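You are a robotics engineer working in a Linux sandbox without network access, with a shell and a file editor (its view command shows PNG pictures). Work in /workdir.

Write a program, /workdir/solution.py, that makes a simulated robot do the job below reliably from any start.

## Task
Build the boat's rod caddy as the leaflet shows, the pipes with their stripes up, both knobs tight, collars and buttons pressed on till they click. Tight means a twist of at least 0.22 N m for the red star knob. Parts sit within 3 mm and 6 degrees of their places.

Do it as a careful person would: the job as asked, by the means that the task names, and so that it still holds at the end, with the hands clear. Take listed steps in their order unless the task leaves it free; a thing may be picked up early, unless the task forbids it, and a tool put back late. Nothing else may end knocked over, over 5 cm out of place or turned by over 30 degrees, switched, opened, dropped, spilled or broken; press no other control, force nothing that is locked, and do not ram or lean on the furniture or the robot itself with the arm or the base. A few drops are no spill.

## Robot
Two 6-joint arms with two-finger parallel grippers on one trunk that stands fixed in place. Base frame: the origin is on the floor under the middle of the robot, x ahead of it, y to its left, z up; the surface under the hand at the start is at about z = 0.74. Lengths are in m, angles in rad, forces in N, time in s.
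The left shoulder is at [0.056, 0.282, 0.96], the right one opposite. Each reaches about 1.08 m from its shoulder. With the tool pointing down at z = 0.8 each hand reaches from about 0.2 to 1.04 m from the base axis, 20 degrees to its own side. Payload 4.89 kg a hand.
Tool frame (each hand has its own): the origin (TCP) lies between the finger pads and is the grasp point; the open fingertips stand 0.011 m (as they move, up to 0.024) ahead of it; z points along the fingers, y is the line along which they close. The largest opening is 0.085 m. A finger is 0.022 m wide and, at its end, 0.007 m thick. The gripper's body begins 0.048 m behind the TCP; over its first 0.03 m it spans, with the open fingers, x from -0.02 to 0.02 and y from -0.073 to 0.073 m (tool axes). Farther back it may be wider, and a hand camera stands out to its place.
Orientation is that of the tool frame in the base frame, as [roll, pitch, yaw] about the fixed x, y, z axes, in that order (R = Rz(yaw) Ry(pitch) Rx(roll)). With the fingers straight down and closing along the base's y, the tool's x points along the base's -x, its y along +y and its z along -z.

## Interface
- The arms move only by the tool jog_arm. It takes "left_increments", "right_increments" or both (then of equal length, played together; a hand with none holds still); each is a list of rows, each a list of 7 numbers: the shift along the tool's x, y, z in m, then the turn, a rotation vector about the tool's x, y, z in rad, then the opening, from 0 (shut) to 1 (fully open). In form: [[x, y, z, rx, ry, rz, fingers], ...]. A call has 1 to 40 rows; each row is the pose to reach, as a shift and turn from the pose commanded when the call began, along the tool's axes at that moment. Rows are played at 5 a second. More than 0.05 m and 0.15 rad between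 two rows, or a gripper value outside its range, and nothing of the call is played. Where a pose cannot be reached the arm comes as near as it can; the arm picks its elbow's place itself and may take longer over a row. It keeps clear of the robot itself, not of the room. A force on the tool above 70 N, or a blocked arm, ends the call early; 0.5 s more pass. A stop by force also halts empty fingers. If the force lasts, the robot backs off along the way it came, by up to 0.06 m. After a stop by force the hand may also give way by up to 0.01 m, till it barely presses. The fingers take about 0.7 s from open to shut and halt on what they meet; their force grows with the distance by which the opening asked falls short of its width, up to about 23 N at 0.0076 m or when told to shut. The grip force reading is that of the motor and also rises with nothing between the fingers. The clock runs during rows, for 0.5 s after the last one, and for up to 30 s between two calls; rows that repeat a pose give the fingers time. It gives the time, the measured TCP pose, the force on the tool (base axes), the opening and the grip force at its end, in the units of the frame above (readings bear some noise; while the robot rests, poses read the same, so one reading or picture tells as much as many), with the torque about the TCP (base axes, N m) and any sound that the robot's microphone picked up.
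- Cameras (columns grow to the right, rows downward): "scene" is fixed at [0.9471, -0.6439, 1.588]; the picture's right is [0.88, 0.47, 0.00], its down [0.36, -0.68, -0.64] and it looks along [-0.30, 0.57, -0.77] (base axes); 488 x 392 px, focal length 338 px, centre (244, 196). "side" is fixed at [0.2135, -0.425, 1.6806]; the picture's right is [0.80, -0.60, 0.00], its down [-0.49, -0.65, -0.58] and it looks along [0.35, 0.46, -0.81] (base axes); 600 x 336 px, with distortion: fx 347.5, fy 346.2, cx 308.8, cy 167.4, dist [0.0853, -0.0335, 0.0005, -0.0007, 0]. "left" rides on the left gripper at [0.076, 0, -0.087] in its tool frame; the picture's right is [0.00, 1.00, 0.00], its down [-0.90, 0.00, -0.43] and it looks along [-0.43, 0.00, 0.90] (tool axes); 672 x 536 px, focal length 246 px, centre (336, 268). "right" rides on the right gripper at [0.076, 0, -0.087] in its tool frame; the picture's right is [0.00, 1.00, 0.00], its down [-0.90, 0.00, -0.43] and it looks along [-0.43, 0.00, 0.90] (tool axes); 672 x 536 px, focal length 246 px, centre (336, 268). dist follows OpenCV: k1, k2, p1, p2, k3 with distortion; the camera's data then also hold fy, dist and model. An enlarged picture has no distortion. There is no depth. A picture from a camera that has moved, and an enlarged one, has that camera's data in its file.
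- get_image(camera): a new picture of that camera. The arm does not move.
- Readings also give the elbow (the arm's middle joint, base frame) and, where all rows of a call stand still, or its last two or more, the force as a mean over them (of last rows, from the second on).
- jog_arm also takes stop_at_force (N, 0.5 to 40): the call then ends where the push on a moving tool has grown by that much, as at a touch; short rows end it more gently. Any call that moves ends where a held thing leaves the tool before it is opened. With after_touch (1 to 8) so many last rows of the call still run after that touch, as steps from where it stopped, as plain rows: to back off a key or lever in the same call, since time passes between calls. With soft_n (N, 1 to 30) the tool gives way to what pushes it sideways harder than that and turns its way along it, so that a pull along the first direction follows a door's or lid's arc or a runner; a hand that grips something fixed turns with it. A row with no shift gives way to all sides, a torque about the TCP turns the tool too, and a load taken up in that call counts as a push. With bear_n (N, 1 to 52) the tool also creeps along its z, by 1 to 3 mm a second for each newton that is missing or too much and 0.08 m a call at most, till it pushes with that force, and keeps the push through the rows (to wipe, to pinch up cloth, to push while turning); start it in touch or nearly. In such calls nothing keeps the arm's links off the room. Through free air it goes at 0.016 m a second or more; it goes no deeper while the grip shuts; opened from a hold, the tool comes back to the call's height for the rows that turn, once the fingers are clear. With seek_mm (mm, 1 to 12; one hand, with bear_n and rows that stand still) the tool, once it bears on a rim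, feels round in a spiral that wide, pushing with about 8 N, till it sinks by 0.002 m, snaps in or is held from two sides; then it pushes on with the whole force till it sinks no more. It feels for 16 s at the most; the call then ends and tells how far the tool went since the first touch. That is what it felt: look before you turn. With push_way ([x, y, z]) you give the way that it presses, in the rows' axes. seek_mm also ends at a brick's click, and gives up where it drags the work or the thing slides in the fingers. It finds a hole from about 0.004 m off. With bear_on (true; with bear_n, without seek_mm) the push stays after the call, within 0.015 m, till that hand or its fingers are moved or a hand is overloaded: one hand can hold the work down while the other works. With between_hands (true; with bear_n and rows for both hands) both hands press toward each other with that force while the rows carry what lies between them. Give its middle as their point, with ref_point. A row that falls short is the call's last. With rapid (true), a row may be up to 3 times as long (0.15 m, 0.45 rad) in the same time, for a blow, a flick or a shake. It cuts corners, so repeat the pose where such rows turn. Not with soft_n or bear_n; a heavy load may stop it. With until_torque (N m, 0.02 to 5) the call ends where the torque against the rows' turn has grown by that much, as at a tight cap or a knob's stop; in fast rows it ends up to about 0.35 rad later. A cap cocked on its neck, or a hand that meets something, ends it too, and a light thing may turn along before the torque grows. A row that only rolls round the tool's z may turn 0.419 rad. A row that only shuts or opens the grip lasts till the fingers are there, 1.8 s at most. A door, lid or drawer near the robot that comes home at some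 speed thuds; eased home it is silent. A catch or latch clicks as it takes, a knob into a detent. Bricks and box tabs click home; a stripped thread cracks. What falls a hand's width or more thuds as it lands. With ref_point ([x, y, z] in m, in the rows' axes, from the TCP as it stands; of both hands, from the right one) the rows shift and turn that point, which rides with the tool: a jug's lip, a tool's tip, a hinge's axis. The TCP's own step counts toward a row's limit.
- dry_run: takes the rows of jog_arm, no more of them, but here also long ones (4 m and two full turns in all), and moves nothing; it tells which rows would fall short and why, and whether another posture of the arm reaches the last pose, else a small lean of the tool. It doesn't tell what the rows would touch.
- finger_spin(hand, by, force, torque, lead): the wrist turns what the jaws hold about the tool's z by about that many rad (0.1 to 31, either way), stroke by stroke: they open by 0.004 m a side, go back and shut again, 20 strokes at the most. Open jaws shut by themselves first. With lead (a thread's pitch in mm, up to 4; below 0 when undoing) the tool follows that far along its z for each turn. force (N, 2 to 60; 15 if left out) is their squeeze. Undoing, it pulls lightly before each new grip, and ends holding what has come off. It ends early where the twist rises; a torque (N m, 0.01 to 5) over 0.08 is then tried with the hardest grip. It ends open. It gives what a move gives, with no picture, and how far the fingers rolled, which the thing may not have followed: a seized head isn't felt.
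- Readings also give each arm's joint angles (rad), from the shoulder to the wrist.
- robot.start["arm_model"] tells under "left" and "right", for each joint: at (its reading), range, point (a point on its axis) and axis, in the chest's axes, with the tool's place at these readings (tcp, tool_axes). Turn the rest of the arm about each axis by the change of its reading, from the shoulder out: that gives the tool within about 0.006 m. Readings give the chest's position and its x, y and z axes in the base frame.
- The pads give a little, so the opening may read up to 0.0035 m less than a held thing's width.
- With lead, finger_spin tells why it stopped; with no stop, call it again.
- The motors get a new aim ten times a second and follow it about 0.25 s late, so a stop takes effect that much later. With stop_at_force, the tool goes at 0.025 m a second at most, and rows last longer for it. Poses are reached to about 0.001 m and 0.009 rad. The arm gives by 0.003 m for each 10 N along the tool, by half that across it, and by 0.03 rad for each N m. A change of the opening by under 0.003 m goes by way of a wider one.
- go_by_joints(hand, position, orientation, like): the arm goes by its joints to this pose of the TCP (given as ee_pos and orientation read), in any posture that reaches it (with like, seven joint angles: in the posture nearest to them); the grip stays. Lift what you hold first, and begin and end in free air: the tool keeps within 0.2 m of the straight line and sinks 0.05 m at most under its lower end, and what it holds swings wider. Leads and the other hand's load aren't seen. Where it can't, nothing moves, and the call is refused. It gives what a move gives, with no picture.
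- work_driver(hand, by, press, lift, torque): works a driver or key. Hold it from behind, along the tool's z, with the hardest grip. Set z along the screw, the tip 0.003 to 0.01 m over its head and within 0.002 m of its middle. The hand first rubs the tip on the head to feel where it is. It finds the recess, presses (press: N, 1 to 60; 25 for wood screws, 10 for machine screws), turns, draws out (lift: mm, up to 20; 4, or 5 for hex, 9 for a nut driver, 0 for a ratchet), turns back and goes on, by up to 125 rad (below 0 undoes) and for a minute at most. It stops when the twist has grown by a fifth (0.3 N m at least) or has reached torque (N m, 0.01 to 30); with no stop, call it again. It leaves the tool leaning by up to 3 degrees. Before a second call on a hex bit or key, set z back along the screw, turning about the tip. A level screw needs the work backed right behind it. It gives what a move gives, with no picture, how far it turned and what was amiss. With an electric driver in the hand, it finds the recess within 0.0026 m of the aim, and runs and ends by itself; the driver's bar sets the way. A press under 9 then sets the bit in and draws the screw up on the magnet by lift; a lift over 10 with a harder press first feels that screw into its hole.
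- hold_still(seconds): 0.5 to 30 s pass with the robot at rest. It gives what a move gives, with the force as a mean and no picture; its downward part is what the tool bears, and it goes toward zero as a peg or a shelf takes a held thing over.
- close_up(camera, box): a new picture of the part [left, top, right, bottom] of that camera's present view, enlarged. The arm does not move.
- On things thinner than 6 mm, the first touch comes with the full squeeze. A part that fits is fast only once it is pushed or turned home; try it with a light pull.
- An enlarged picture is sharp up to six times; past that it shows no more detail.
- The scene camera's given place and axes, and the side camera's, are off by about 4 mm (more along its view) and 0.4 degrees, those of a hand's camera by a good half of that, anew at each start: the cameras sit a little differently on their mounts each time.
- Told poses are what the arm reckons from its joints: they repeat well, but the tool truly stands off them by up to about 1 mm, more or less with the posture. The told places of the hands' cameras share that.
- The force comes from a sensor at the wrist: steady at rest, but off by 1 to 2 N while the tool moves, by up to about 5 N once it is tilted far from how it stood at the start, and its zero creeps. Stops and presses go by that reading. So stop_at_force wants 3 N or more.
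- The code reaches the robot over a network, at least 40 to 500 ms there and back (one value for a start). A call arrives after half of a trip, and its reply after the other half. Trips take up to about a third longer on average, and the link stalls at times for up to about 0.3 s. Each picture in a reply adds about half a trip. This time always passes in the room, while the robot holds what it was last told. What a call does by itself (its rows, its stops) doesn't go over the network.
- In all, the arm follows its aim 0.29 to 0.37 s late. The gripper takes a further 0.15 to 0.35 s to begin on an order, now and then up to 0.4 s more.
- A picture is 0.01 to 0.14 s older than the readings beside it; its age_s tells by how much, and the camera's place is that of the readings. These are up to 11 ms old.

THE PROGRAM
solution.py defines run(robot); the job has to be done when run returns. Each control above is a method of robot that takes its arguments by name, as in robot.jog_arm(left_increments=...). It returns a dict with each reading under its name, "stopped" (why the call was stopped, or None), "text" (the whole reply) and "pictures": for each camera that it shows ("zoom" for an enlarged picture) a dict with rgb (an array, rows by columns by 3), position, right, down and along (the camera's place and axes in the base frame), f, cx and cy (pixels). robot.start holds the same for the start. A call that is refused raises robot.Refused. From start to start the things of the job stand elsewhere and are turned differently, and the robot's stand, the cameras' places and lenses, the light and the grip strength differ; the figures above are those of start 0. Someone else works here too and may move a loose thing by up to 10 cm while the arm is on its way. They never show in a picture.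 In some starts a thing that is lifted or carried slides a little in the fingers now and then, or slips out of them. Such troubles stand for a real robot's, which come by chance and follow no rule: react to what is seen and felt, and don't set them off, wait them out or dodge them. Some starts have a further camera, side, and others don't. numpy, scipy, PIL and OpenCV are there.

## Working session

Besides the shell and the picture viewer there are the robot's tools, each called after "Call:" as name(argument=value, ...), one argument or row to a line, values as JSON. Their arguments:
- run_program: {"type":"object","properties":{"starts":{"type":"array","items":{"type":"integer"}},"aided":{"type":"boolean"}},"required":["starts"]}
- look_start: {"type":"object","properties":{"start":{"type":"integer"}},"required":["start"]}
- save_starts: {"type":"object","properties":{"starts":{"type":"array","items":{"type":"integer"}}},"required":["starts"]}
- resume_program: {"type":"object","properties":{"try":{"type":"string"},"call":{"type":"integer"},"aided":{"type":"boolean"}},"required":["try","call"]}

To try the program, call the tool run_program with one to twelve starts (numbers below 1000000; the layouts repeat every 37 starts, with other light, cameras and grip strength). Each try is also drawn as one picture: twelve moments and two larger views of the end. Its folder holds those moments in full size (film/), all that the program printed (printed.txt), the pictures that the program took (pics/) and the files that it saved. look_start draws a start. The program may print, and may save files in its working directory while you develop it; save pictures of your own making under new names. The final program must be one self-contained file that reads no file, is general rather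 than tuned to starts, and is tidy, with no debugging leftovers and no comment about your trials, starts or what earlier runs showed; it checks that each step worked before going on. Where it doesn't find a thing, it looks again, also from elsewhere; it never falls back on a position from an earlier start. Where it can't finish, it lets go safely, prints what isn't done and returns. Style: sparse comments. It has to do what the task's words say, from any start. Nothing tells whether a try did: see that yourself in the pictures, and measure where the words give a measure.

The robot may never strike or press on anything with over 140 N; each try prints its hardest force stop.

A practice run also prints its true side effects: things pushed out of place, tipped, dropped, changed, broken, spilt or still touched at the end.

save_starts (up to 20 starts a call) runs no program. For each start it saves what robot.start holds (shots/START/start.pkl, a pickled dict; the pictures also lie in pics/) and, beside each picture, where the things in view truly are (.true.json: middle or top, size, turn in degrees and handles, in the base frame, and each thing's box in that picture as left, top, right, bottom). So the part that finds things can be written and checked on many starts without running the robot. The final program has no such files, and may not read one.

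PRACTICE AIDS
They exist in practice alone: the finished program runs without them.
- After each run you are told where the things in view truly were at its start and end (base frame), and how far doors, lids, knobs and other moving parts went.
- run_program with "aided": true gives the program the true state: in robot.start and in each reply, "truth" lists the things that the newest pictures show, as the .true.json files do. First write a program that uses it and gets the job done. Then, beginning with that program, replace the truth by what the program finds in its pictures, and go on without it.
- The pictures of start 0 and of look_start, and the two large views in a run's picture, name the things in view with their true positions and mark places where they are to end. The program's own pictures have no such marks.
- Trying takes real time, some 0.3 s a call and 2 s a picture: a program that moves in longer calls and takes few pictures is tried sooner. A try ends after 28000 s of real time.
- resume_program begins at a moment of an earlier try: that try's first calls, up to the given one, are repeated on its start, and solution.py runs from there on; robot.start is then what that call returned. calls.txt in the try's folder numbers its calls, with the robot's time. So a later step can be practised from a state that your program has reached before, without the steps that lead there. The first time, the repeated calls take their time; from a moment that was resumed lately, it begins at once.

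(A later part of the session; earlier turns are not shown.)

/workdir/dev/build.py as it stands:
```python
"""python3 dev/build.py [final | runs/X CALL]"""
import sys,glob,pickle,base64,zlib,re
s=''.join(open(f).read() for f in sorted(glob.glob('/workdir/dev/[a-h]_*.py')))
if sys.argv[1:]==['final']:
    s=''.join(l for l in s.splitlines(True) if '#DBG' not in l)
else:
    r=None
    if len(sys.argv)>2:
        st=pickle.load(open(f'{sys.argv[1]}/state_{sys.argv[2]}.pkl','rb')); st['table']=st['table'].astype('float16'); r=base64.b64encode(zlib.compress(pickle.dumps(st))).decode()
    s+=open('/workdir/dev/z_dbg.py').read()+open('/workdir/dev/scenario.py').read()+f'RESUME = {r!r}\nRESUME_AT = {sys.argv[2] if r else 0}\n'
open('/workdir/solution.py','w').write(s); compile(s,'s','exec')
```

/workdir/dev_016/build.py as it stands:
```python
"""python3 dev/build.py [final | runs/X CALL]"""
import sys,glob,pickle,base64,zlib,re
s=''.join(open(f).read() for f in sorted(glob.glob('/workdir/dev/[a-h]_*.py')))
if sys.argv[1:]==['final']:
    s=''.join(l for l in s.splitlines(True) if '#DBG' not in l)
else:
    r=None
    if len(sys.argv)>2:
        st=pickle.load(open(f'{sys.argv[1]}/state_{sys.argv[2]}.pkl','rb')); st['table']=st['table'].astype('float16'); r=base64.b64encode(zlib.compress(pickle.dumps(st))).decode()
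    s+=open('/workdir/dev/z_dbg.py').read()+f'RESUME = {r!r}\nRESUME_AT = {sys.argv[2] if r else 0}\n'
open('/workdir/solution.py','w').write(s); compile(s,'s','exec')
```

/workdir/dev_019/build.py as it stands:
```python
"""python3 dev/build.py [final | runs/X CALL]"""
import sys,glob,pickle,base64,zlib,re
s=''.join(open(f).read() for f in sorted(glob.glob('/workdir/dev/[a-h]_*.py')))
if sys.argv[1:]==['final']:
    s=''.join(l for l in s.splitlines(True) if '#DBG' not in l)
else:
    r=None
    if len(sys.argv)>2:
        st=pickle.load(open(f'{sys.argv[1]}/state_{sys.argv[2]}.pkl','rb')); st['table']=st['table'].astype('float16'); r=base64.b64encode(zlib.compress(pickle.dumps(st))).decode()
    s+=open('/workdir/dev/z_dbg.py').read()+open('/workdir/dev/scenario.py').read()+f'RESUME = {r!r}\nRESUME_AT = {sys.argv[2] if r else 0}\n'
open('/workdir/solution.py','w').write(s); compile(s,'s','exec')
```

```bash
cd /workdir; cat dev/d_arm.py dev/e_plan.py
```

```text
# ---------------------------------------------------------------- arms
# A stance is a tool pose as (x, y, z, yaw, lean, bank): the fingers lean about their closing line, and it banks.

ROLL_LIMIT = 2.97
ROOMY = 0.04
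MARGINS = (0.025, 0.014, 0.006)
ABOVE_ALL = TABLE + 0.215
NO_LOAD = np.zeros((0, 4))


def poses_of(stances):
    stances = np.atleast_2d(stances)
    poses = np.tile(np.eye(4), (len(stances), 1, 1))
    turns = Rotation.from_euler('ZYX', stances[:, 3:] * [1, -1, 1]).as_matrix()
    poses[:, :3, :3], poses[:, :3, 3] = turns @ DOWN, stances[:, :3]
    return poses


def stance_of(pose):
    return np.r_[pose[:3, 3], Rotation.from_matrix(pose[:3, :3] @ DOWN).as_euler('ZYX') * [1, -1, 1]]


def raised(stance, by):
    return stance + np.array([0, 0, by, 0, 0, 0])


def posture(hub, poses):
    """For each tool pose: the reach to spare, the last joint's angle, and balls along wrist and forearm."""
    along = poses[:, :3, 2]
    wrist = poses[:, :3, 3] - 0.242 * along
    x, y, _ = (wrist - hub).T
    inward = 0.134 * np.sign(hub[1])
    swing = np.arctan2(y, x) + np.arcsin(np.clip(inward / np.hypot(x, y), -1, 1))
    out = np.c_[np.cos(swing), np.sin(swing), 0 * swing]
    across = np.cross(UP, out)
    link = np.cross(across, along)
    sine = np.linalg.norm(link, axis=1)
    link /= np.maximum(sine, 1e-6)[:, None]
    knee = wrist + 0.1 * link
    end = knee + inward * across
    span = np.linalg.norm(end - hub, axis=1)
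    rise = np.arcsin((end - hub)[:, 2] / span) + np.arccos(np.clip((span ** 2 + 0.027) / (0.85 * span), -1, 1))
    elbow = hub + 0.425 * (np.cos(rise)[:, None] * out + np.sin(rise)[:, None] * UP)
    x_axis = poses[:, :3, 0]
    roll = np.arctan2((np.cross(link, x_axis) * along).sum(1), (link * x_axis).sum(1))
    spare = np.where((abs(roll) < ROLL_LIMIT) & (sine > 0.4) & (span > 0.25), 0.815 - span, -1)
    centres = [wrist, wrist - 0.035 * along, wrist + 0.05 * link, knee, knee + 0.035 * link, (knee + end) / 2]
    centres += [end + share * (elbow - end) for share in (0, 0.15, 0.3, 0.5, 0.75)]
    return spare, roll, np.concatenate([np.stack(centres, 1), np.full((len(poses), len(centres), 1), 0.06)], 2)


def carried(part, in_hand):
    return np.c_[apply(in_hand, part.shape.balls[:, :3]), part.shape.balls[:, 3]]


def clearance(balls, things):
    """How near, up to ROOMY, each row of balls comes to each thing or what is under it, and to the table."""
    flat = balls.reshape(-1, 4)
    table = np.full((len(things) + 1, len(flat)), ROOMY)
    table[-1] = np.minimum(flat[:, 2] - TABLE - flat[:, 3], ROOMY)
    for gaps, thing in zip(table, things):
        points = thing.points()
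        reach = flat[:, 3:] + ROOMY
        near = np.flatnonzero(np.all(flat[:, :3] - reach < points.max(0), 1)
                              & np.all(flat[:, :2] + reach > points.min(0)[:2], 1))
        local = apply(np.linalg.inv(thing.pose), flat[near, :3])
        for planes in thing.shape.planes if len(near) else ():
            planes = planes[planes[:, :3] @ thing.pose[2, :3] > -0.5]
            gaps[near] = np.minimum(gaps[near], (local @ planes[:, :3].T + planes[:, 3]).max(1) - flat[near, 3])
    return table.reshape(-1, *balls.shape[:2]).min(2).T


def legs(waypoints, stride, eased=True):
    """Stances along the waypoints, no more than a stride and a row's turn apart."""
    stances = [waypoints[0]]
    for a, b in zip(waypoints, waypoints[1:]):
        yaw, lean, bank = abs(b - a)[3:]
        rows = max(np.linalg.norm((b - a)[:3]) / stride, np.hypot(yaw + bank, lean) / 0.14)
        if rows > 1e-3:
            steps = np.ones(int(rows) + 1)
            if eased and rows > 0.5:
                steps = np.r_[0.5, steps[:int(np.ceil(rows)) - 1], 0.5]
            stances += [a + (b - a) * share for share in np.cumsum(steps) / steps.sum()]
    return np.array(stances)


class Arm:
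    def __init__(self, robot, name):
        self.robot, self.name, self.reading = robot, name, robot.start
        self.side = 1 if name == 'left' else -1
        self.hub = np.array([0.06, 0.42 * self.side, 0.96])
        self.aim, self.asked, self.mount = self.pose, WIDEST, np.zeros(6)
        self.held = self.in_hand = self.width = self.gape = self.origin = self.table_colour = None
        self.clicked = False

    def read(self, what):
        return np.array(self.reading[f'{self.name}_{what}'])

    @property
    def pose(self):
        return frame(self.read('ee_pos'), Rotation.from_euler('xyz', self.read('orientation')).as_matrix())

    @property
    def opening(self):
        return float(self.read('grip_width'))

    @property
    def roll(self):
        return posture(self.hub, self.aim[None])[1][0]

    def hear(self, reply):
        self.clicked |= any(line.startswith('heard') and 'snap' in line for line in reply['text'].split('\n'))
        return reply

    def look(self, box):
        picture = self.hear(self.robot.close_up(camera=self.name, box=list(box)))['pictures']['zoom']
        view = View(picture, self.pose, self.opening, self.mount)
        view.n = self.robot.n #DBG
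        if self.table_colour is not None:
            view.name_colours(self.table_colour)
        return view

    def play(self, poses, **options):
        """Runs through the poses, five a second. Returns whether the tool got to the last."""
        for first in range(0, len(poses), 40):
            rows, turn = [], np.zeros(3)
            for pose in poses[first:first + 40]:
                step = step_between(self.aim, pose)
                if np.linalg.norm(step[3:] - turn) > np.pi:
                    step[3:] *= 1 - 2 * np.pi / np.linalg.norm(step[3:])
                turn = step[3:]
                rows.append([*step.tolist(), float(self.asked / WIDEST)])
            try:
                self.reading = self.hear(self.robot.jog_arm(**{f'{self.name}_increments': rows}, **options))
            except self.robot.Refused as refusal:
                raise Trouble(f'a move was refused: {refusal}') from refusal
            arrived = not self.reading['stopped'] and np.linalg.norm((self.pose - pose)[:3, 3]) < 0.012
            self.aim = pose if arrived else self.pose
            if self.held:
                self.held.pose = self.pose @ self.in_hand
                if self.opening < self.width - 0.005:
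                    lost, self.held = self.held, None
                    raise Trouble(f'the {lost.kind} left the fingers')
            if not arrived:
                return False
        return True

    def line(self, goal, stride=0.03):
        """Poses from the present aim straight to the goal."""
        move, turn = (goal - self.aim)[:3, 3], step_between(self.aim, goal)[3:]
        rows = int(max(np.linalg.norm(move) / stride, np.linalg.norm(turn) / 0.14)) + 1
        return [shifted(nudged(self.aim, np.r_[0, 0, 0, turn * share]), move * share)
                for share in np.arange(1, rows + 1) / rows]

    def settle(self, goal, within=0.4 * MM, tries=3):
        """Brings the measured pose to the goal, in free air."""
        for _ in range(tries):
            self.aim = self.pose
            self.play(self.line(goal) + [goal])
            error = step_between(self.pose, goal)
            if np.linalg.norm(error[:3]) < within and np.linalg.norm(error[3:]) < 10 * within:
                break

    def creep(self, goal, force=6):
        """Goes slowly to the goal. Returns whether it got there without meeting anything."""
        return self.play(self.line(goal, 0.005) + [goal], stop_at_force=force)

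    def turn(self, by, step=0.41, **options):
        rows = int(abs(by) / step) + 1
        return self.play([spun(self.aim, by * row / rows) for row in range(1, rows + 1)], **options)

    def fingers(self, opening):
        self.asked = min(opening, WIDEST)
        self.play([self.aim] * 2)

    def room(self, poses, things, opening, load=NO_LOAD):
        """The reach to spare and the clearances at each pose."""
        spare, _, links = posture(self.hub, poses)
        balls = np.vstack([hand_balls(opening), load])
        placed = np.tile(balls, (len(poses), 1, 1))
        placed[..., :3] = np.einsum('pij,nj->pni', poses[:, :3, :3], balls[:, :3]) + poses[:, None, :3, 3]
        gaps = np.full((len(poses), len(things) + 1), -1.0)
        if (spare > 0).any():
            gaps[spare > 0] = clearance(np.concatenate([placed, links], 1)[spare > 0], things)
        return spare, gaps

    def within_limits(self, stance):
        """The stance itself, or the nearest that is within the arm's limits."""
        inward, turn = np.r_[0.03 * (self.hub - stance[:3])[:2], 0, 0, 0, 0], np.array([0, 0, 0, 0.3, 0, 0])
        near = [stance + size * step for size in np.linspace(0, 1, 11) for step in (inward, turn, -turn)]
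        return near[np.argmax(posture(self.hub, poses_of(near))[0] > 0)]

    def ceiling(self, stance):
        """How far the tool can rise from the stance."""
        stance, rises = self.within_limits(stance), np.arange(0, 0.5, 0.005)
        spare = posture(self.hub, poses_of([raised(stance, rise) for rise in rises]))[0]
        return rises[max(np.argmax(np.r_[spare, -1] < 0) - 1, 0)]

    def is_free(self, way, things, opening, load, margin):
        poses = poses_of(legs(way, 0.012, eased=False))
        return posture(self.hub, poses)[0].min() > 0 and self.room(poses, things, opening, load)[1].min() > margin

    def route(self, start, goal, things, opening, load, floor=0.0, margins=MARGINS):
        """Waypoints to the goal: straight up, across with room to spare, straight down."""
        goal = np.array(goal, float)
        rolls = posture(self.hub, poses_of([start, goal]))[1]
        turn = rolls[0] - rolls[1]
        goal[3] = start[3] + turn + wrap(goal[3] - start[3] - turn)
        ends = [(self.within_limits(end), self.ceiling(end)) for end in (start, goal)]
        levels = np.arange(max(min(start[2], goal[2]), floor), 1.26, 0.015)
        dice = np.random.default_rng(0)

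        def over(level):
            return [raised(end, np.clip(level - end[2], 0, most)) for end, most in ends]

        def detour(size):
            level = dice.choice(levels)
            a, b = over(level)
            middle = [a + (b - a) * share for share in np.sort(dice.uniform(-0.2, 1.2, 2).clip(0, 1))]
            for point in middle:
                point[:2] += size * (dice.normal(0, 0.1, 2) + dice.uniform(0, 0.3) * (self.hub - point[:3])[:2])
                point[2] = level
            return [a, *middle, b]

        for margin in margins:
            for way in itertools.chain(map(over, levels), map(detour, np.linspace(0.2, 1, 150))):
                if self.is_free(way, things, opening, load, margin):
                    return [start, *way, goal]
        return None

    def kept_low(self, way, things, load):
        """The way, with as much of its first stretch across as is free brought down near the table."""
        start, first, second = way[:3]
        options = itertools.product(np.arange(start[2] + 0.02, first[2] - 0.03, 0.02), np.arange(0.3, 0.95, 0.1))
        for level, share in sorted(options, key=lambda option: (option[0] - first[2]) * option[1]):
            climb = first + (second - first) * share
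            low = [raised(point, level - point[2]) for point in (first, climb)] + [climb]
            if self.is_free(low, things, self.opening, load, MARGINS[0]):
                return [start, *low, *way[2:]]
        return way

    def travel(self, goal, things, floor=0.0, low=False):
        load = carried(self.held, self.in_hand) if self.held else NO_LOAD
        things, opening = [thing for thing in things if thing is not self.held], max(self.asked, self.opening)
        way = self.route(stance_of(self.pose), goal, things, opening, load, floor, MARGINS + (0.001,))
        if way is None:
            raise Trouble(f'the {self.name} arm finds no free way')
        if low:
            way = self.kept_low(way, things, load)
        self.aim = self.pose
        wary = min(way[-2][2], ABOVE_ALL) > way[-1][2] + 0.005
        if wary:
            way[-1] = raised(way[-1], min(way[-2][2], ABOVE_ALL) - way[-1][2])
        poses = list(poses_of(legs(way, 0.026 if self.held else 0.045)))
        if not self.play(poses + poses[-1:]) or wary and not self.creep(poses_of(goal)[0]):
            raise Trouble(f'the {self.name} arm was stopped on its way')


# ---------------------------------------------------------------- planning grips

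# In mm: the width that the jaws read; the least height of the fingertips; from where to where the pads bear;
# where along its axis a fallen part is taken.
Grip = namedtuple('Grip', 'width tips low high fallen')
GRIPS = {'button': Grip(19.6, 6, 11, 18, [11.5]), 'cup': Grip(49.2, 14.5, 15, 28, [14]),
         'post': Grip(23.6, 52, 52, 85, [48, 20, 72]), 'yoke': Grip(37.2, 1.5, 2, 12, []),
         'knob': Grip(36, 3.5, 4, 15, [9]), 'sheath': Grip(32, 67.5, 68, 80, [71, 45, 14]),
         'lure': Grip(52, 62.5, 63, 73, [26, 66]), 'pipe': Grip(42, 114, 114, 155, [90, 50, 130]),
         'collar': Grip(53.6, 7, 22, 27, [17])}
LEANS = np.radians([0, 8, -8, 16, -16, 24, -24, 32, -32, 40, -40, 48, -48, -56, -63])
BANKS = (0, 0.25, -0.25, 0.45, -0.45)
PAD = np.array(list(itertools.product(np.linspace(-11, 11, 12), np.linspace(-37, 0, 19)))) * MM
ALL_ROUND = np.arange(24) * np.pi / 12
HOVER = 0.014

# A hold is a tool pose in the part's frame, with the jaws' width and their opening before they shut;
# `turn` is the one about its axis that the part is taken to have.
Hold = namedtuple('Hold', 'tool width gape turn')
Place = namedtuple('Place', 'poses drop lean')
Plan = namedtuple('Plan', 'cost arm part hold goal')


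def like_turns(kind):
    """The turns about its axis that leave a part as it is."""
    return {'yoke': [0], 'sheath': [0, np.pi], 'knob': np.arange(5) * 0.4 * np.pi}.get(kind, ALL_ROUND)


def nearest_turn(kind, wanted, pose):
    """The turn about its axis that leaves a part as it is and brings it nearest to a pose."""
    turn, turns = heading(wanted) - heading(pose), like_turns(kind)
    return turn if turns is ALL_ROUND else min(turns, key=lambda like: abs(wrap(like - turn)))


def holds(part):
    """The ways to grip a part that stands."""
    grip, kind = GRIPS[part.kind], part.kind
    sides = [(0, grip.width)] + {'yoke': [(np.pi, grip.width)], 'knob': [(np.pi, grip.width)],
                                 'sheath': [(np.pi / 2, 46)]}.get(kind, [])
    centre = apply(part.pose, np.array([0, WEB if kind == 'yoke' else 0, (grip.low + grip.high) / 2]) * MM)
    tips, low, high = part.pose[2, 3] + np.array([grip.tips, grip.low, grip.high]) * MM
    for (side, width), lean in itertools.product(sides, LEANS[abs(LEANS) < (0.45 if kind == 'yoke' else 1)]):
        across, along = PAD[:, 0], PAD[:, 1] + fingertip(width * MM)
        out = along * np.sin(lean) - across * np.cos(lean)
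        up = -across * np.sin(lean) - along * np.cos(lean)
        z = tips - up.min()
        ahead = out[(z + up >= low) & (z + up <= high)].mean()
        for turn in like_turns(kind):
            pose = spun(part.pose, turn)
            yaw = heading(pose) + side
            tool = poses_of([*(centre[:2] - ahead * np.array([np.cos(yaw), np.sin(yaw)])), z, yaw, lean, 0])[0]
            yield Hold(np.linalg.inv(pose) @ tool, width * MM, (58 if kind == 'yoke' else width + 13) * MM, turn)


def fallen_holds(part, at):
    """The ways to grip a fallen part. From a slant, a quarter turn of the hand brings it nearer to standing."""
    shape, floor = part.shape, footing(part)[2, 3]
    solid = next(solid for solid in shape.solids if solid[:, 2].max() >= at)

    def hold(turn, tips, width, gape):
        """Takes the fingertips as deep past the part's middle as the ground allows, now and once it is turned."""
        room = min(tips[2, 3] - floor - abs(tips[2, 1]) * (gape / 2 + 0.0075), at, shape.radius)
        deep = np.clip((room - 0.002 - 0.011 * abs(tips[2, 0])) / -tips[2, 2], 0.001, 0.012)
        tool = nudged(tips, np.r_[0, 0, deep - fingertip(width), 0, 0, 0])
        return Hold(np.linalg.inv(spun(part.pose, turn)) @ tool, width, gape, turn)

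    for turn in BANKS if lies(part) else like_turns(part.kind):
        level = part.pose if lies(part) else spun(part.pose, turn)
        yaw = np.arctan2(level[1, 2], level[0, 2]) if lies(part) else heading(level)
        across = np.array([-np.sin(yaw), np.cos(yaw), 0]) @ level[:3, :3]
        width = np.ptp(solid @ across)
        gape = np.ptp(apply(upright(0, 0, 0, -turn * lies(part)), shape.points) @ across) + 0.013
        for side, lean in itertools.product((0, np.pi), LEANS):
            tips = poses_of([*apply(level, UP * at), yaw + side, lean, 0])[0]
            yield hold(turn, spun(part.pose, turn) @ np.linalg.inv(level) @ tips, width, gape)
            if lies(part) and turn == 0 and shape.height < 0.04:
                tips = poses_of([*apply(level, UP * shape.height / 2), yaw + side + np.pi / 2, lean, 0])[0]
                yield hold(turn, tips, shape.height, shape.height + 0.017)


def awkwardness(arm, tools, rise, things, opening):
    """The cost of working at each tool pose and straight above it; infinite where that can't be done."""
    lifted, top = tools.copy(), tools.copy()
    lifted[:, 2, 3] += 4 * MM
    top[:, 2, 3] += rise
    spare, gaps = arm.room(lifted, things, opening)
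    spare = np.minimum(spare, posture(arm.hub, top)[0])
    crowding = ((0.006 / np.maximum(gaps, MM)) ** 2 - (0.006 / ROOMY) ** 2)[:, :-1].sum(1)
    cost = 2 * (1 + tools[:, 2, 2]) + crowding + 0.5 * (0.01 / (abs(spare) + 0.01)) ** 2
    cost += 0.03 * abs(posture(arm.hub, tools)[1])
    return np.where((spare > 0.001) & (gaps.min(1) > 0.003), cost, np.inf)


def makeshifts(part, hold):
    """A hold with the jaws less open and set off to either side, for where room is short."""
    pose = spun(part.pose, hold.turn)
    tool = pose @ hold.tool
    for offset in (0, 0.007, -0.007):
        aside = shifted(tool, offset * np.cross(tool[:3, 1], UP))
        yield hold._replace(tool=np.linalg.inv(pose) @ aside, gape=hold.gape - 0.004)


def pickups(arm, part, things, any_way=False):
    """For each different hold on a part, the best turn of it and its cost."""
    if stands(part):
        ways = [(0, hold) for hold in holds(part)]
    else:
        ways = [(k, hold) for k, at in enumerate(GRIPS[part.kind].fallen) for hold in fallen_holds(part, at * MM)]
    if any_way and part.kind != 'yoke':
        ways += [(extra + 3, other) for extra, hold in ways for other in makeshifts(part, hold)]
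    things, best = [thing for thing in things if thing is not part or part.kind != 'yoke'], {}
    for gape in {round(hold.gape, 3) for _, hold in ways}:
        extras, some = zip(*[(extra, hold) for extra, hold in ways if round(hold.gape, 3) == gape])
        tools = np.array([spun(part.pose, hold.turn) @ hold.tool for hold in some])
        for cost, hold in zip(awkwardness(arm, tools, 0.06, things, gape) + extras, some):
            key = tuple(hold.tool.round(3).ravel())
            if cost < best.get(key, [np.inf])[0]:
                best[key] = cost, hold
    return sorted(best.values(), key=lambda pick: pick[0])


def plans(arm, part, picks, place, things):
    """Plans by which an arm takes a part to a place."""
    things, found = [thing for thing in things if thing is not part], []
    for cost, hold in picks:
        if len(found) > 12 and cost > min(plan.cost for plan in found):
            break
        tools = np.array(place.poses) @ hold.tool
        if -tools[0, 2, 2] > np.cos(place.lean) - 1e-3:
            costs = awkwardness(arm, tools, place.drop + HOVER, things, hold.width + 0.009)
            costs += 3 * (1 + tools[:, 2, 2])
            if costs.min() < np.inf:
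                found.append(Plan(cost + costs.min(), arm, part, hold, place.poses[np.argmin(costs)]))
    return found


def has_way(plan, place, things):
    """Whether the part can be carried as planned."""
    start = stance_of(spun(plan.part.pose, plan.hold.turn) @ plan.hold.tool)
    goal = raised(stance_of(plan.goal @ plan.hold.tool), place.drop + HOVER)
    others = [thing for thing in things if thing is not plan.part]
    load = carried(plan.part, np.linalg.inv(plan.hold.tool))
    return plan.arm.route(start, goal, others, plan.hold.width, load) is not None
```

```bash
cd /workdir; echo 'def scenario(job): pass' > dev/scenario.py; python3 dev/build.py; cp -r dev dev_021; wc -l solution.py
```

```text
1721 solution.py
```

Call:
run_program(
  starts=[41,43,44,45,46,47,48,49,51,52,53,14],
)

```text
start 41: the program ran to its end; ended at 1158 s after 475 calls; force stops 0; side effects: none; picture: runs/021_start41/film.png
truly, at the start (base frame, m): blue butt cup middle [0.703, -0.167, 0.754], turned 32.0 degrees; white rod pipe middle [0.632, 0.56, 0.822], turned 15.0 degrees; blue butt cup middle [0.601, -0.189, 0.754], turned 24.0 degrees; white rod pipe middle [0.716, 0.508, 0.822], turned -74.0 degrees; blue butt cup middle [0.634, -0.315, 0.754], turned -124.0 degrees; white rod pipe middle [0.911, 0.391, 0.822], turned 176.0 degrees; black post middle [0.599, 0.035, 0.782], turned 1.0 degrees; black post middle [0.561, -0.047, 0.782], turned -51.0 degrees; holed yoke board middle [0.837, 0.142, 0.746], turned -90.0 degrees; green pliers sheath middle [0.734, -0.25, 0.78], turned 176.0 degrees; orange lure cup middle [0.818, -0.322, 0.776], turned 103.0 degrees; flared collar middle [0.59, 0.367, 0.753], turned -88.0 degrees; yellow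 leash button middle [0.856, 0.406, 0.749], turned -113.0 degrees; flared collar middle [0.566, 0.456, 0.753], turned -119.0 degrees; yellow leash button middle [0.656, 0.449, 0.749], turned 170.0 degrees; flared collar middle [0.92, 0.537, 0.753], turned -126.0 degrees
truly, at the end (base frame, m): blue butt cup middle [0.719, 0.193, 0.764], turned 1.0 degrees; white rod pipe middle [0.719, 0.193, 0.837], turned -15.0 degrees; blue butt cup middle [0.719, 0.118, 0.764], turned 44.0 degrees; white rod pipe middle [0.719, 0.117, 0.837], turned -179.0 degrees; blue butt cup middle [0.719, 0.267, 0.764], turned -44.0 degrees; white rod pipe middle [0.719, 0.267, 0.837], turned 71.0 degrees; black post middle [0.718, -0.057, 0.804], turned -29.0 degrees; black post middle [0.719, 0.343, 0.804], turned -6.0 degrees; holed yoke board middle [0.719, 0.142, 0.853], turned -90.0 degrees; green pliers sheath middle [0.719, 0.063, 0.833], turned -89.0 degrees; orange lure cup middle [0.718, 0.007, 0.835], turned -151.0 degrees; flared collar middle [0.719, 0.193, 0.917], turned -178.0 degrees; yellow leash button middle [0.676, 0.155, 0.771], turned -80.0 degrees; flared collar middle [0.719, 0.267, 0.917], turned -134.0 degrees; yellow leash button middle [0.676, 0.23, 0.771], turned 96.0 degrees; flared collar middle [0.719, 0.117, 0.917], turned 63.0 degrees

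start 43: the program ran to its end; ended at 1285 s after 488 calls; force stops 0; side effects: none; picture: runs/021_start43/film.png
truly, at the start (base frame, m): blue butt cup middle [0.704, -0.194, 0.754], turned 92.0 degrees; white rod pipe middle [0.783, 0.422, 0.822], turned -93.0 degrees; blue butt cup middle [0.81, -0.239, 0.754], turned 169.0 degrees; white rod pipe middle [0.797, 0.604, 0.822], turned 165.0 degrees; blue butt cup middle [1.057, -0.087, 0.754], turned -177.0 degrees; white rod pipe middle [0.998, 0.479, 0.822], turned -168.0 degrees; black post middle [0.776, -0.171, 0.782], turned 123.0 degrees; black post middle [0.703, -0.042, 0.782], turned -76.0 degrees; holed yoke board middle [0.951, 0.154, 0.746], turned -92.0 degrees; green pliers sheath middle [0.696, -0.284, 0.78], turned -177.0 degrees; orange lure cup middle [0.948, -0.254, 0.776], turned -150.0 degrees; flared collar middle [0.699, 0.458, 0.753], turned -35.0 degrees; yellow leash button middle [0.862, 0.412, 0.749], turned 69.0 degrees; flared collar middle [0.901, 0.539, 0.753], turned 36.0 degrees; yellow leash button middle [0.965, 0.412, 0.749], turned 12.0 degrees; flared collar middle [0.694, 0.569, 0.753], turned 73.0 degrees
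truly, at the end (base frame, m): blue butt cup middle [0.818, 0.268, 0.764], turned -119.0 degrees; white rod pipe middle [0.818, 0.267, 0.837], turned -75.0 degrees; blue butt cup middle [0.818, 0.117, 0.764], turned 49.0 degrees; white rod pipe middle [0.818, 0.117, 0.837], turned -134.0 degrees; blue butt cup middle [0.818, 0.192, 0.764], turned 47.0 degrees; white rod pipe middle [0.818, 0.192, 0.837], turned 177.0 degrees; black post middle [0.817, -0.058, 0.804], turned 139.0 degrees; black post middle [0.818, 0.342, 0.804], turned 37.0 degrees; holed yoke board middle [0.818, 0.142, 0.853], turned -90.0 degrees; green pliers sheath middle [0.818, 0.061, 0.833], turned -90.0 degrees; orange lure cup middle [0.817, 0.007, 0.835], turned -80.0 degrees; flared collar middle [0.818, 0.192, 0.917], turned -124.0 degrees; yellow leash button middle [0.775, 0.23, 0.771], turned -156.0 degrees; flared collar middle [0.818, 0.117, 0.917], turned 110.0 degrees; yellow leash button middle [0.775, 0.155, 0.771], turned -78.0 degrees; flared collar middle [0.818, 0.267, 0.917], turned 118.0 degrees

start 44: the program ran to its end; ended at 1357 s after 561 calls; force stops 0; side effects: none; picture: runs/021_start44/film.png
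truly, at the start (base frame, m): blue butt cup middle [0.613, -0.231, 0.754], turned -109.0 degrees; white rod pipe middle [0.686, 0.324, 0.822], turned -130.0 degrees; blue butt cup middle [0.655, -0.312, 0.754], turned 177.0 degrees; white rod pipe middle [0.809, 0.402, 0.822], turned -107.0 degrees; blue butt cup middle [0.599, -0.407, 0.754], turned -65.0 degrees; white rod pipe middle [0.63, 0.408, 0.822], turned -87.0 degrees; black post middle [0.859, -0.262, 0.782], turned 90.0 degrees; black post middle [0.759, -0.25, 0.782], turned -22.0 degrees; holed yoke board middle [0.837, 0.042, 0.746], turned -90.0 degrees; green pliers sheath middle [0.684, -0.398, 0.78], turned -133.0 degrees; orange lure cup middle [0.792, -0.374, 0.776], turned -162.0 degrees; flared collar middle [0.607, 0.281, 0.753], turned -179.0 degrees; yellow leash button middle [0.622, -0.146, 0.749], turned 179.0 degrees; flared collar middle [0.725, 0.409, 0.753], turned 114.0 degrees; yellow leash button middle [0.613, 0.338, 0.749], turned -46.0 degrees; flared collar middle [0.61, 0.081, 0.753], turned 6.0 degrees
truly, at the end (base frame, m): blue butt cup middle [0.72, 0.016, 0.764], turned -49.0 degrees; white rod pipe middle [0.72, 0.016, 0.837], turned -145.0 degrees; blue butt cup middle [0.72, 0.092, 0.764], turned -32.0 degrees; white rod pipe middle [0.72, 0.092, 0.837], turned 133.0 degrees; blue butt cup middle [0.72, 0.166, 0.764], turned -41.0 degrees; white rod pipe middle [0.719, 0.166, 0.837], turned -162.0 degrees; black post middle [0.72, 0.241, 0.804], turned 150.0 degrees; black post middle [0.719, -0.159, 0.804], turned -19.0 degrees; holed yoke board middle [0.72, 0.041, 0.853], turned -90.0 degrees; green pliers sheath middle [0.72, -0.039, 0.833], turned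 -90.0 degrees; orange lure cup middle [0.72, -0.094, 0.835], turned -29.0 degrees; flared collar middle [0.719, 0.166, 0.917], turned 105.0 degrees; yellow leash button middle [0.677, -0.021, 0.772], turned 149.0 degrees; flared collar middle [0.72, 0.092, 0.917], turned 25.0 degrees; yellow leash button middle [0.677, 0.129, 0.771], turned -75.0 degrees; flared collar middle [0.72, 0.016, 0.917], turned 99.0 degrees
Not done: pipe at +125 mm

start 45: the program ran to its end; ended at 1191 s after 463 calls; force stops 0; side effects: none; picture: runs/021_start45/film.png
truly, at the start (base frame, m): blue butt cup middle [0.736, -0.412, 0.754], turned 169.0 degrees; white rod pipe middle [0.898, 0.454, 0.822], turned 110.0 degrees; blue butt cup middle [0.663, -0.177, 0.754], turned 113.0 degrees; white rod pipe middle [0.731, 0.557, 0.822], turned -65.0 degrees; blue butt cup middle [0.662, -0.307, 0.754], turned -87.0 degrees; white rod pipe middle [0.817, 0.375, 0.822], turned -34.0 degrees; black post middle [0.664, -0.039, 0.782], turned 168.0 degrees; black post middle [0.747, -0.183, 0.782], turned -42.0 degrees; holed yoke board middle [0.886, 0.109, 0.746], turned -91.0 degrees; green pliers sheath middle [0.885, -0.178, 0.78], turned -177.0 degrees; orange lure cup middle [0.745, -0.302, 0.776], turned -112.0 degrees; flared collar middle [0.621, 0.298, 0.753], turned 70.0 degrees; yellow leash button middle [0.969, 0.239, 0.749], turned 92.0 degrees; flared collar middle [0.702, 0.472, 0.753], turned 108.0 degrees; yellow leash button middle [0.752, 0.391, 0.749], turned 33.0 degrees; flared collar middle [0.621, 0.499, 0.753], turned -174.0 degrees
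truly, at the end (base frame, m): blue butt cup middle [0.769, 0.067, 0.764], turned -42.0 degrees; white rod pipe middle [0.769, 0.217, 0.837], turned 5.0 degrees; blue butt cup middle [0.769, 0.142, 0.764], turned 98.0 degrees; white rod pipe middle [0.769, 0.066, 0.837], turned 174.0 degrees; blue butt cup middle [0.769, 0.217, 0.764], turned 4.0 degrees; white rod pipe middle [0.769, 0.142, 0.837], turned -109.0 degrees; black post middle [0.769, 0.292, 0.804], turned 167.0 degrees; black post middle [0.769, -0.108, 0.804], turned -27.0 degrees; holed yoke board middle [0.769, 0.092, 0.853], turned -90.0 degrees; green pliers sheath middle [0.768, 0.012, 0.833], turned -89.0 degrees; orange lure cup middle [0.768, -0.043, 0.835], turned -6.0 degrees; flared collar middle [0.769, 0.217, 0.917], turned -5.0 degrees; yellow leash button middle [0.726, 0.179, 0.771], turned 78.0 degrees; flared collar middle [0.769, 0.142, 0.917], turned 18.0 degrees; yellow leash button middle [0.726, 0.104, 0.771], turned 78.0 degrees; flared collar middle [0.769, 0.067, 0.917], turned 94.0 degrees

start 46: the program ran to its end; ended at 1095 s after 452 calls; force stops 0; side effects: none; picture: runs/021_start46/film.png
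truly, at the start (base frame, m): blue butt cup middle [0.874, -0.276, 0.754], turned 98.0 degrees; white rod pipe middle [0.81, 0.418, 0.822], turned 6.0 degrees; blue butt cup middle [0.761, -0.315, 0.754], turned -161.0 degrees; white rod pipe middle [0.696, 0.459, 0.822], turned 42.0 degrees; blue butt cup middle [0.652, -0.253, 0.754], turned 66.0 degrees; white rod pipe middle [0.975, 0.373, 0.822], turned -142.0 degrees; black post middle [0.597, -0.378, 0.782], turned 163.0 degrees; black post middle [0.757, -0.217, 0.782], turned 17.0 degrees; holed yoke board middle [0.844, 0.147, 0.746], turned -90.0 degrees; green pliers sheath middle [0.606, -0.116, 0.78], turned 138.0 degrees; orange lure cup middle [0.885, -0.127, 0.776], turned 169.0 degrees; flared collar middle [0.609, 0.377, 0.753], turned -3.0 degrees; yellow leash button middle [0.914, 0.198, 0.749], turned -69.0 degrees; flared collar middle [0.617, 0.496, 0.753], turned -101.0 degrees; yellow leash button middle [0.626, 0.013, 0.749], turned -151.0 degrees; flared collar middle [0.585, 0.655, 0.753], turned -11.0 degrees
truly, at the end (base frame, m): blue butt cup middle [0.719, 0.116, 0.764], turned 83.0 degrees; white rod pipe middle [0.72, 0.116, 0.837], turned -115.0 degrees; blue butt cup middle [0.72, 0.191, 0.764], turned -102.0 degrees; white rod pipe middle [0.72, 0.191, 0.837], turned 12.0 degrees; blue butt cup middle [0.72, 0.266, 0.764], turned 141.0 degrees; white rod pipe middle [0.72, 0.266, 0.837], turned 113.0 degrees; black post middle [0.72, 0.342, 0.804], turned -137.0 degrees; black post middle [0.719, -0.058, 0.804], turned 32.0 degrees; holed yoke board middle [0.719, 0.141, 0.853], turned -90.0 degrees; green pliers sheath middle [0.718, 0.062, 0.833], turned 90.0 degrees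; orange lure cup middle [0.719, 0.005, 0.835], turned -120.0 degrees; flared collar middle [0.72, 0.191, 0.917], turned -93.0 degrees; yellow leash button middle [0.676, 0.229, 0.772], turned -68.0 degrees; flared collar middle [0.72, 0.266, 0.917], turned -73.0 degrees; yellow leash button middle [0.676, 0.079, 0.772], turned -137.0 degrees; flared collar middle [0.72, 0.116, 0.917], turned -146.0 degrees

start 47: the program ran to its end; ended at 1070 s after 474 calls; force stops 0; side effects: none; picture: runs/021_start47/film.png
truly, at the start (base frame, m): blue butt cup middle [0.645, -0.166, 0.754], turned 83.0 degrees; white rod pipe middle [0.814, 0.505, 0.822], turned -115.0 degrees; blue butt cup middle [0.702, -0.276, 0.754], turned 114.0 degrees; white rod pipe middle [0.668, 0.51, 0.822], turned -23.0 degrees; blue butt cup middle [0.621, -0.296, 0.754], turned 73.0 degrees; white rod pipe middle [0.873, 0.417, 0.822], turned 175.0 degrees; black post middle [0.634, -0.061, 0.782], turned 12.0 degrees; black post middle [0.877, -0.169, 0.782], turned 175.0 degrees; holed yoke board middle [0.887, 0.142, 0.746], turned -90.0 degrees; green pliers sheath middle [0.795, -0.156, 0.78], turned 112.0 degrees; orange lure cup middle [0.971, -0.038, 0.776], turned 166.0 degrees; flared collar middle [0.625, 0.371, 0.753], turned 101.0 degrees; yellow leash button middle [0.644, 0.453, 0.749], turned 121.0 degrees; flared collar middle [0.721, 0.423, 0.753], turned 158.0 degrees; yellow leash button middle [0.654, 0.083, 0.749], turned 75.0 degrees; flared collar middle [0.768, 0.605, 0.753], turned 178.0 degrees
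truly, at the end (base frame, m): blue butt cup middle [0.77, 0.192, 0.764], turned 113.0 degrees; white rod pipe middle [0.77, 0.267, 0.837], turned -85.0 degrees; blue butt cup middle [0.77, 0.116, 0.764], turned -171.0 degrees; white rod pipe middle [0.77, 0.116, 0.837], turned -128.0 degrees; blue butt cup middle [0.77, 0.267, 0.764], turned 148.0 degrees; white rod pipe middle [0.77, 0.191, 0.837], turned 114.0 degrees; black post middle [0.77, 0.341, 0.804], turned 56.0 degrees; black post middle [0.769, -0.058, 0.804], turned 175.0 degrees; holed yoke board middle [0.77, 0.142, 0.853], turned -90.0 degrees; green pliers sheath middle [0.769, 0.061, 0.833], turned 90.0 degrees; orange lure cup middle [0.77, 0.006, 0.835], turned -134.0 degrees; flared collar middle [0.77, 0.267, 0.917], turned 25.0 degrees; yellow leash button middle [0.727, 0.229, 0.771], turned 74.0 degrees; flared collar middle [0.77, 0.116, 0.917], turned -23.0 degrees; yellow leash button middle [0.727, 0.079, 0.772], turned 75.0 degrees; flared collar middle [0.77, 0.191, 0.917], turned 43.0 degrees

start 48: the program ran to its end; ended at 1393 s after 572 calls; force stops 0; side effects: none; picture: runs/021_start48/film.png
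truly, at the start (base frame, m): blue butt cup middle [0.86, -0.112, 0.754], turned 29.0 degrees; white rod pipe middle [0.918, 0.586, 0.822], turned -53.0 degrees; blue butt cup middle [0.71, -0.242, 0.754], turned 37.0 degrees; white rod pipe middle [0.734, 0.66, 0.822], turned 133.0 degrees; blue butt cup middle [0.814, -0.287, 0.754], turned -17.0 degrees; white rod pipe middle [0.885, 0.49, 0.822], turned -17.0 degrees; black post middle [1.005, 0.051, 0.782], turned 64.0 degrees; black post middle [0.998, -0.058, 0.782], turned -58.0 degrees; holed yoke board middle [0.937, 0.192, 0.746], turned -90.0 degrees; green pliers sheath middle [0.819, -0.199, 0.78], turned 42.0 degrees; orange lure cup middle [0.715, -0.045, 0.776], turned -1.0 degrees; flared collar middle [0.706, 0.41, 0.753], turned 84.0 degrees; yellow leash button middle [0.674, 0.346, 0.749], turned -15.0 degrees; flared collar middle [1.032, 0.426, 0.753], turned 21.0 degrees; yellow leash button middle [0.674, 0.176, 0.749], turned 12.0 degrees; flared collar middle [0.734, 0.507, 0.753], turned -79.0 degrees
truly, at the end (base frame, m): blue butt cup middle [0.82, 0.241, 0.764], turned 180.0 degrees; white rod pipe middle [0.82, 0.317, 0.837], turned -159.0 degrees; blue butt cup middle [0.82, 0.316, 0.764], turned 83.0 degrees; white rod pipe middle [0.819, 0.167, 0.837], turned 13.0 degrees; blue butt cup middle [0.819, 0.167, 0.764], turned -77.0 degrees; white rod pipe middle [0.82, 0.241, 0.837], turned -47.0 degrees; black post middle [0.82, 0.391, 0.804], turned 79.0 degrees; black post middle [0.819, -0.008, 0.804], turned -58.0 degrees; holed yoke board middle [0.82, 0.191, 0.853], turned -90.0 degrees; green pliers sheath middle [0.82, 0.112, 0.833], turned 90.0 degrees; orange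 lure cup middle [0.82, 0.057, 0.835], turned -76.0 degrees; flared collar middle [0.819, 0.167, 0.917], turned 22.0 degrees; yellow leash button middle [0.777, 0.204, 0.771], turned -76.0 degrees; flared collar middle [0.82, 0.241, 0.917], turned -26.0 degrees; yellow leash button middle [0.777, 0.129, 0.771], turned 28.0 degrees; flared collar middle [0.82, 0.317, 0.917], turned -34.0 degrees

start 49: the program ran to its end; ended at 1290 s after 517 calls; force stops 0; side effects: none; picture: runs/021_start49/film.png
truly, at the start (base frame, m): blue butt cup middle [0.883, -0.052, 0.754], turned 70.0 degrees; white rod pipe middle [0.606, 0.262, 0.822], turned 1.0 degrees; blue butt cup middle [0.646, -0.084, 0.754], turned 108.0 degrees; white rod pipe middle [0.559, 0.492, 0.822], turned 3.0 degrees; blue butt cup middle [0.898, -0.244, 0.754], turned 88.0 degrees; white rod pipe middle [0.961, 0.482, 0.822], turned 72.0 degrees; black post middle [0.644, -0.225, 0.782], turned -70.0 degrees; black post middle [0.907, 0.18, 0.782], turned 131.0 degrees; holed yoke board middle [0.832, 0.216, 0.746], turned -90.0 degrees; green pliers sheath middle [0.563, -0.014, 0.78], turned -157.0 degrees; orange lure cup middle [0.591, 0.166, 0.776], turned -164.0 degrees; flared collar middle [0.562, 0.368, 0.753], turned -91.0 degrees; yellow leash button middle [0.913, 0.369, 0.749], turned 33.0 degrees; flared collar middle [0.662, 0.47, 0.753], turned -74.0 degrees; yellow leash button middle [0.668, 0.562, 0.749], turned -111.0 degrees; flared collar middle [0.592, 0.609, 0.753], turned -114.0 degrees
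truly, at the end (base frame, m): blue butt cup middle [0.718, 0.241, 0.764], turned -169.0 degrees; white rod pipe middle [0.717, 0.165, 0.837], turned 64.0 degrees; blue butt cup middle [0.718, 0.316, 0.764], turned -118.0 degrees; white rod pipe middle [0.717, 0.316, 0.837], turned 62.0 degrees; blue butt cup middle [0.717, 0.166, 0.764], turned 72.0 degrees; white rod pipe middle [0.717, 0.24, 0.837], turned -124.0 degrees; black post middle [0.716, -0.009, 0.804], turned -48.0 degrees; black post middle [0.719, 0.391, 0.804], turned 174.0 degrees; holed yoke board middle [0.717, 0.191, 0.853], turned -90.0 degrees; green pliers sheath middle [0.716, 0.11, 0.833], turned -90.0 degrees; orange lure cup middle [0.716, 0.055, 0.835], turned -104.0 degrees; flared collar middle [0.717, 0.316, 0.917], turned -167.0 degrees; yellow leash button middle [0.674, 0.129, 0.771], turned -62.0 degrees; flared collar middle [0.717, 0.24, 0.917], turned -119.0 degrees; yellow leash button middle [0.675, 0.279, 0.771], turned -37.0 degrees; flared collar middle [0.717, 0.165, 0.917], turned 112.0 degrees

start 51: the program ran to its end; ended at 1083 s after 459 calls; force stops 0; side effects: none; picture: runs/021_start51/film.png
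truly, at the start (base frame, m): blue butt cup middle [0.593, -0.067, 0.754], turned -77.0 degrees; white rod pipe middle [0.607, 0.104, 0.822], turned 43.0 degrees; blue butt cup middle [0.639, -0.145, 0.754], turned -123.0 degrees; white rod pipe middle [0.599, 0.61, 0.822], turned 164.0 degrees; blue butt cup middle [0.902, -0.271, 0.754], turned -36.0 degrees; white rod pipe middle [0.932, 0.284, 0.822], turned 72.0 degrees; black post middle [0.843, -0.2, 0.782], turned 24.0 degrees; black post middle [0.762, -0.305, 0.782], turned 18.0 degrees; holed yoke board middle [0.837, 0.142, 0.746], turned -90.0 degrees; green pliers sheath middle [0.666, -0.249, 0.78], turned 71.0 degrees; orange lure cup middle [0.646, -0.351, 0.776], turned 14.0 degrees; flared collar middle [0.727, 0.551, 0.753], turned 179.0 degrees; yellow leash button middle [0.617, 0.217, 0.749], turned 166.0 degrees; flared collar middle [0.735, 0.432, 0.753], turned -69.0 degrees; yellow leash button middle [0.907, 0.06, 0.749], turned 100.0 degrees; flared collar middle [0.913, 0.438, 0.753], turned 105.0 degrees
truly, at the end (base frame, m): blue butt cup middle [0.718, 0.191, 0.764], turned -107.0 degrees; white rod pipe middle [0.718, 0.116, 0.837], turned 103.0 degrees; blue butt cup middle [0.718, 0.266, 0.764], turned -18.0 degrees; white rod pipe middle [0.718, 0.266, 0.837], turned 75.0 degrees; blue butt cup middle [0.718, 0.116, 0.764], turned 69.0 degrees; white rod pipe middle [0.718, 0.191, 0.837], turned -108.0 degrees; black post middle [0.718, 0.342, 0.804], turned 59.0 degrees; black post middle [0.718, -0.059, 0.804], turned 33.0 degrees; holed yoke board middle [0.718, 0.141, 0.853], turned -90.0 degrees; green pliers sheath middle [0.718, 0.061, 0.833], turned 90.0 degrees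; orange lure cup middle [0.718, 0.006, 0.835], turned 119.0 degrees; flared collar middle [0.718, 0.116, 0.917], turned 44.0 degrees; yellow leash button middle [0.675, 0.154, 0.772], turned 137.0 degrees; flared collar middle [0.718, 0.191, 0.917], turned -68.0 degrees; yellow leash button middle [0.675, 0.079, 0.772], turned -50.0 degrees; flared collar middle [0.718, 0.266, 0.917], turned 75.0 degrees

start 52: the program ran to its end; ended at 371 s after 157 calls; force stops 0; side effects: none; picture: runs/021_start52/film.png
truly, at the start (base frame, m): blue butt cup middle [0.693, 0.051, 0.754], turned 140.0 degrees; white rod pipe middle [0.724, 0.531, 0.822], turned -10.0 degrees; blue butt cup middle [0.93, -0.26, 0.754], turned -6.0 degrees; white rod pipe middle [0.709, 0.609, 0.822], turned 101.0 degrees; blue butt cup middle [0.728, -0.217, 0.754], turned 45.0 degrees; white rod pipe middle [0.999, 0.548, 0.822], turned -50.0 degrees; black post middle [0.706, -0.147, 0.782], turned -6.0 degrees; black post middle [0.891, -0.179, 0.782], turned -6.0 degrees; holed yoke board middle [0.939, 0.153, 0.746], turned -87.0 degrees; green pliers sheath middle [0.826, -0.152, 0.78], turned -165.0 degrees; orange lure cup middle [0.739, -0.337, 0.776], turned 50.0 degrees; flared collar middle [0.686, 0.34, 0.753], turned -78.0 degrees; yellow leash button middle [0.778, 0.473, 0.749], turned -65.0 degrees; flared collar middle [0.925, 0.485, 0.753], turned 0.0 degrees; yellow leash button middle [1.008, 0.057, 0.749], turned 86.0 degrees; flared collar middle [0.843, 0.453, 0.753], turned -122.0 degrees
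truly, at the end (base frame, m): blue butt cup middle [0.706, -0.037, 0.754], turned 149.0 degrees; white rod pipe middle [0.724, 0.531, 0.822], turned -10.0 degrees; blue butt cup middle [0.93, -0.26, 0.754], turned -6.0 degrees; white rod pipe middle [0.709, 0.609, 0.822], turned 101.0 degrees; blue butt cup middle [0.728, -0.217, 0.754], turned 45.0 degrees; white rod pipe middle [0.999, 0.548, 0.822], turned -50.0 degrees; black post middle [0.706, -0.147, 0.782], turned -6.0 degrees; black post middle [0.891, -0.179, 0.782], turned -6.0 degrees; holed yoke board middle [0.939, 0.153, 0.746], turned -87.0 degrees; green pliers sheath middle [0.826, -0.152, 0.78], turned -165.0 degrees; orange lure cup middle [0.739, -0.337, 0.776], turned 50.0 degrees; flared collar middle [0.686, 0.34, 0.753], turned -78.0 degrees; yellow leash button middle [0.777, 0.229, 0.772], turned 115.0 degrees; flared collar middle [0.925, 0.485, 0.753], turned 0.0 degrees; yellow leash button middle [0.777, 0.154, 0.771], turned 70.0 degrees; flared collar middle [0.843, 0.453, 0.753], turned -122.0 degrees
Stopped: the right arm was stopped on its way
While clearing away: the right arm finds no free way
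Not done: cup at +125 mm, cup at +50 mm, cup at -25 mm, post at +200 mm, post at -200 mm, yoke at +0 mm, knob at +200 mm, knob at -200 mm, sheath at -80 mm, lure at -135 mm, pipe at +125 mm, pipe at +50 mm, pipe at -25 mm, collar at +125 mm, collar at +50 mm, collar at -25 mm

start 53: the program ran to its end; ended at 1075 s after 474 calls; force stops 0; side effects: none; picture: runs/021_start53/film.png
truly, at the start (base frame, m): blue butt cup middle [0.589, -0.094, 0.754], turned 166.0 degrees; white rod pipe middle [0.878, 0.376, 0.822], turned 21.0 degrees; blue butt cup middle [0.762, -0.23, 0.754], turned 60.0 degrees; white rod pipe middle [0.62, 0.498, 0.822], turned -89.0 degrees; blue butt cup middle [0.67, -0.288, 0.754], turned -121.0 degrees; white rod pipe middle [0.791, 0.423, 0.822], turned -104.0 degrees; black post middle [0.862, -0.288, 0.782], turned 32.0 degrees; black post middle [0.807, -0.329, 0.782], turned -83.0 degrees; holed yoke board middle [0.87, 0.085, 0.746], turned -93.0 degrees; green pliers sheath middle [0.836, -0.199, 0.78], turned 97.0 degrees; orange lure cup middle [0.91, -0.194, 0.776], turned 11.0 degrees; flared collar middle [0.605, 0.326, 0.753], turned 152.0 degrees; yellow leash button middle [0.689, 0.449, 0.749], turned -82.0 degrees; flared collar middle [0.707, 0.603, 0.753], turned -179.0 degrees; yellow leash button middle [0.572, 0.051, 0.749], turned 59.0 degrees; flared collar middle [0.623, 0.424, 0.753], turned 152.0 degrees
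truly, at the end (base frame, m): blue butt cup middle [0.718, 0.141, 0.764], turned -180.0 degrees; white rod pipe middle [0.718, 0.216, 0.837], turned -85.0 degrees; blue butt cup middle [0.718, 0.066, 0.764], turned 149.0 degrees; white rod pipe middle [0.718, 0.066, 0.837], turned 166.0 degrees; blue butt cup middle [0.718, 0.216, 0.764], turned -47.0 degrees; white rod pipe middle [0.719, 0.142, 0.837], turned -134.0 degrees; black post middle [0.718, 0.291, 0.804], turned 32.0 degrees; black post middle [0.718, -0.109, 0.804], turned -68.0 degrees; holed yoke board middle [0.718, 0.092, 0.853], turned -90.0 degrees; green pliers sheath middle [0.718, 0.012, 0.833], turned 90.0 degrees; orange lure cup middle [0.719, -0.044, 0.835], turned 87.0 degrees; flared collar middle [0.719, 0.142, 0.917], turned 62.0 degrees; yellow leash button middle [0.676, 0.179, 0.771], turned -112.0 degrees; flared collar middle [0.718, 0.216, 0.917], turned -149.0 degrees; yellow leash button middle [0.676, 0.104, 0.771], turned 75.0 degrees; flared collar middle [0.718, 0.066, 0.917], turned 18.0 degrees

start 14: the program ran to its end; ended at 1112 s after 481 calls; force stops 0; side effects: none; picture: runs/021_start14/film.png
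truly, at the start (base frame, m): blue butt cup middle [0.593, -0.067, 0.754], turned -77.0 degrees; white rod pipe middle [0.607, 0.104, 0.822], turned 43.0 degrees; blue butt cup middle [0.639, -0.145, 0.754], turned -123.0 degrees; white rod pipe middle [0.599, 0.61, 0.822], turned 164.0 degrees; blue butt cup middle [0.902, -0.271, 0.754], turned -36.0 degrees; white rod pipe middle [0.932, 0.284, 0.822], turned 72.0 degrees; black post middle [0.843, -0.2, 0.782], turned 24.0 degrees; black post middle [0.762, -0.305, 0.782], turned 18.0 degrees; holed yoke board middle [0.837, 0.142, 0.746], turned -90.0 degrees; green pliers sheath middle [0.666, -0.249, 0.78], turned 71.0 degrees; orange lure cup middle [0.646, -0.351, 0.776], turned 14.0 degrees; flared collar middle [0.727, 0.551, 0.753], turned 179.0 degrees; yellow leash button middle [0.617, 0.217, 0.749], turned 166.0 degrees; flared collar middle [0.735, 0.432, 0.753], turned -69.0 degrees; yellow leash button middle [0.907, 0.06, 0.749], turned 100.0 degrees; flared collar middle [0.913, 0.438, 0.753], turned 105.0 degrees
truly, at the end (base frame, m): blue butt cup middle [0.719, 0.191, 0.764], turned -107.0 degrees; white rod pipe middle [0.718, 0.116, 0.837], turned 103.0 degrees; blue butt cup middle [0.719, 0.266, 0.764], turned -18.0 degrees; white rod pipe middle [0.719, 0.266, 0.837], turned 73.0 degrees; blue butt cup middle [0.718, 0.116, 0.764], turned 69.0 degrees; white rod pipe middle [0.719, 0.191, 0.837], turned -105.0 degrees; black post middle [0.719, 0.342, 0.804], turned 67.0 degrees; black post middle [0.716, -0.058, 0.804], turned 33.0 degrees; holed yoke board middle [0.718, 0.141, 0.853], turned -91.0 degrees; green pliers sheath middle [0.718, 0.061, 0.833], turned 90.0 degrees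; orange lure cup middle [0.717, 0.006, 0.835], turned 119.0 degrees; flared collar middle [0.718, 0.116, 0.917], turned 44.0 degrees; yellow leash button middle [0.675, 0.154, 0.772], turned 137.0 degrees; flared collar middle [0.719, 0.191, 0.917], turned -12.0 degrees; yellow leash button middle [0.674, 0.079, 0.772], turned -51.0 degrees; flared collar middle [0.719, 0.266, 0.917], turned 74.0 degrees
```

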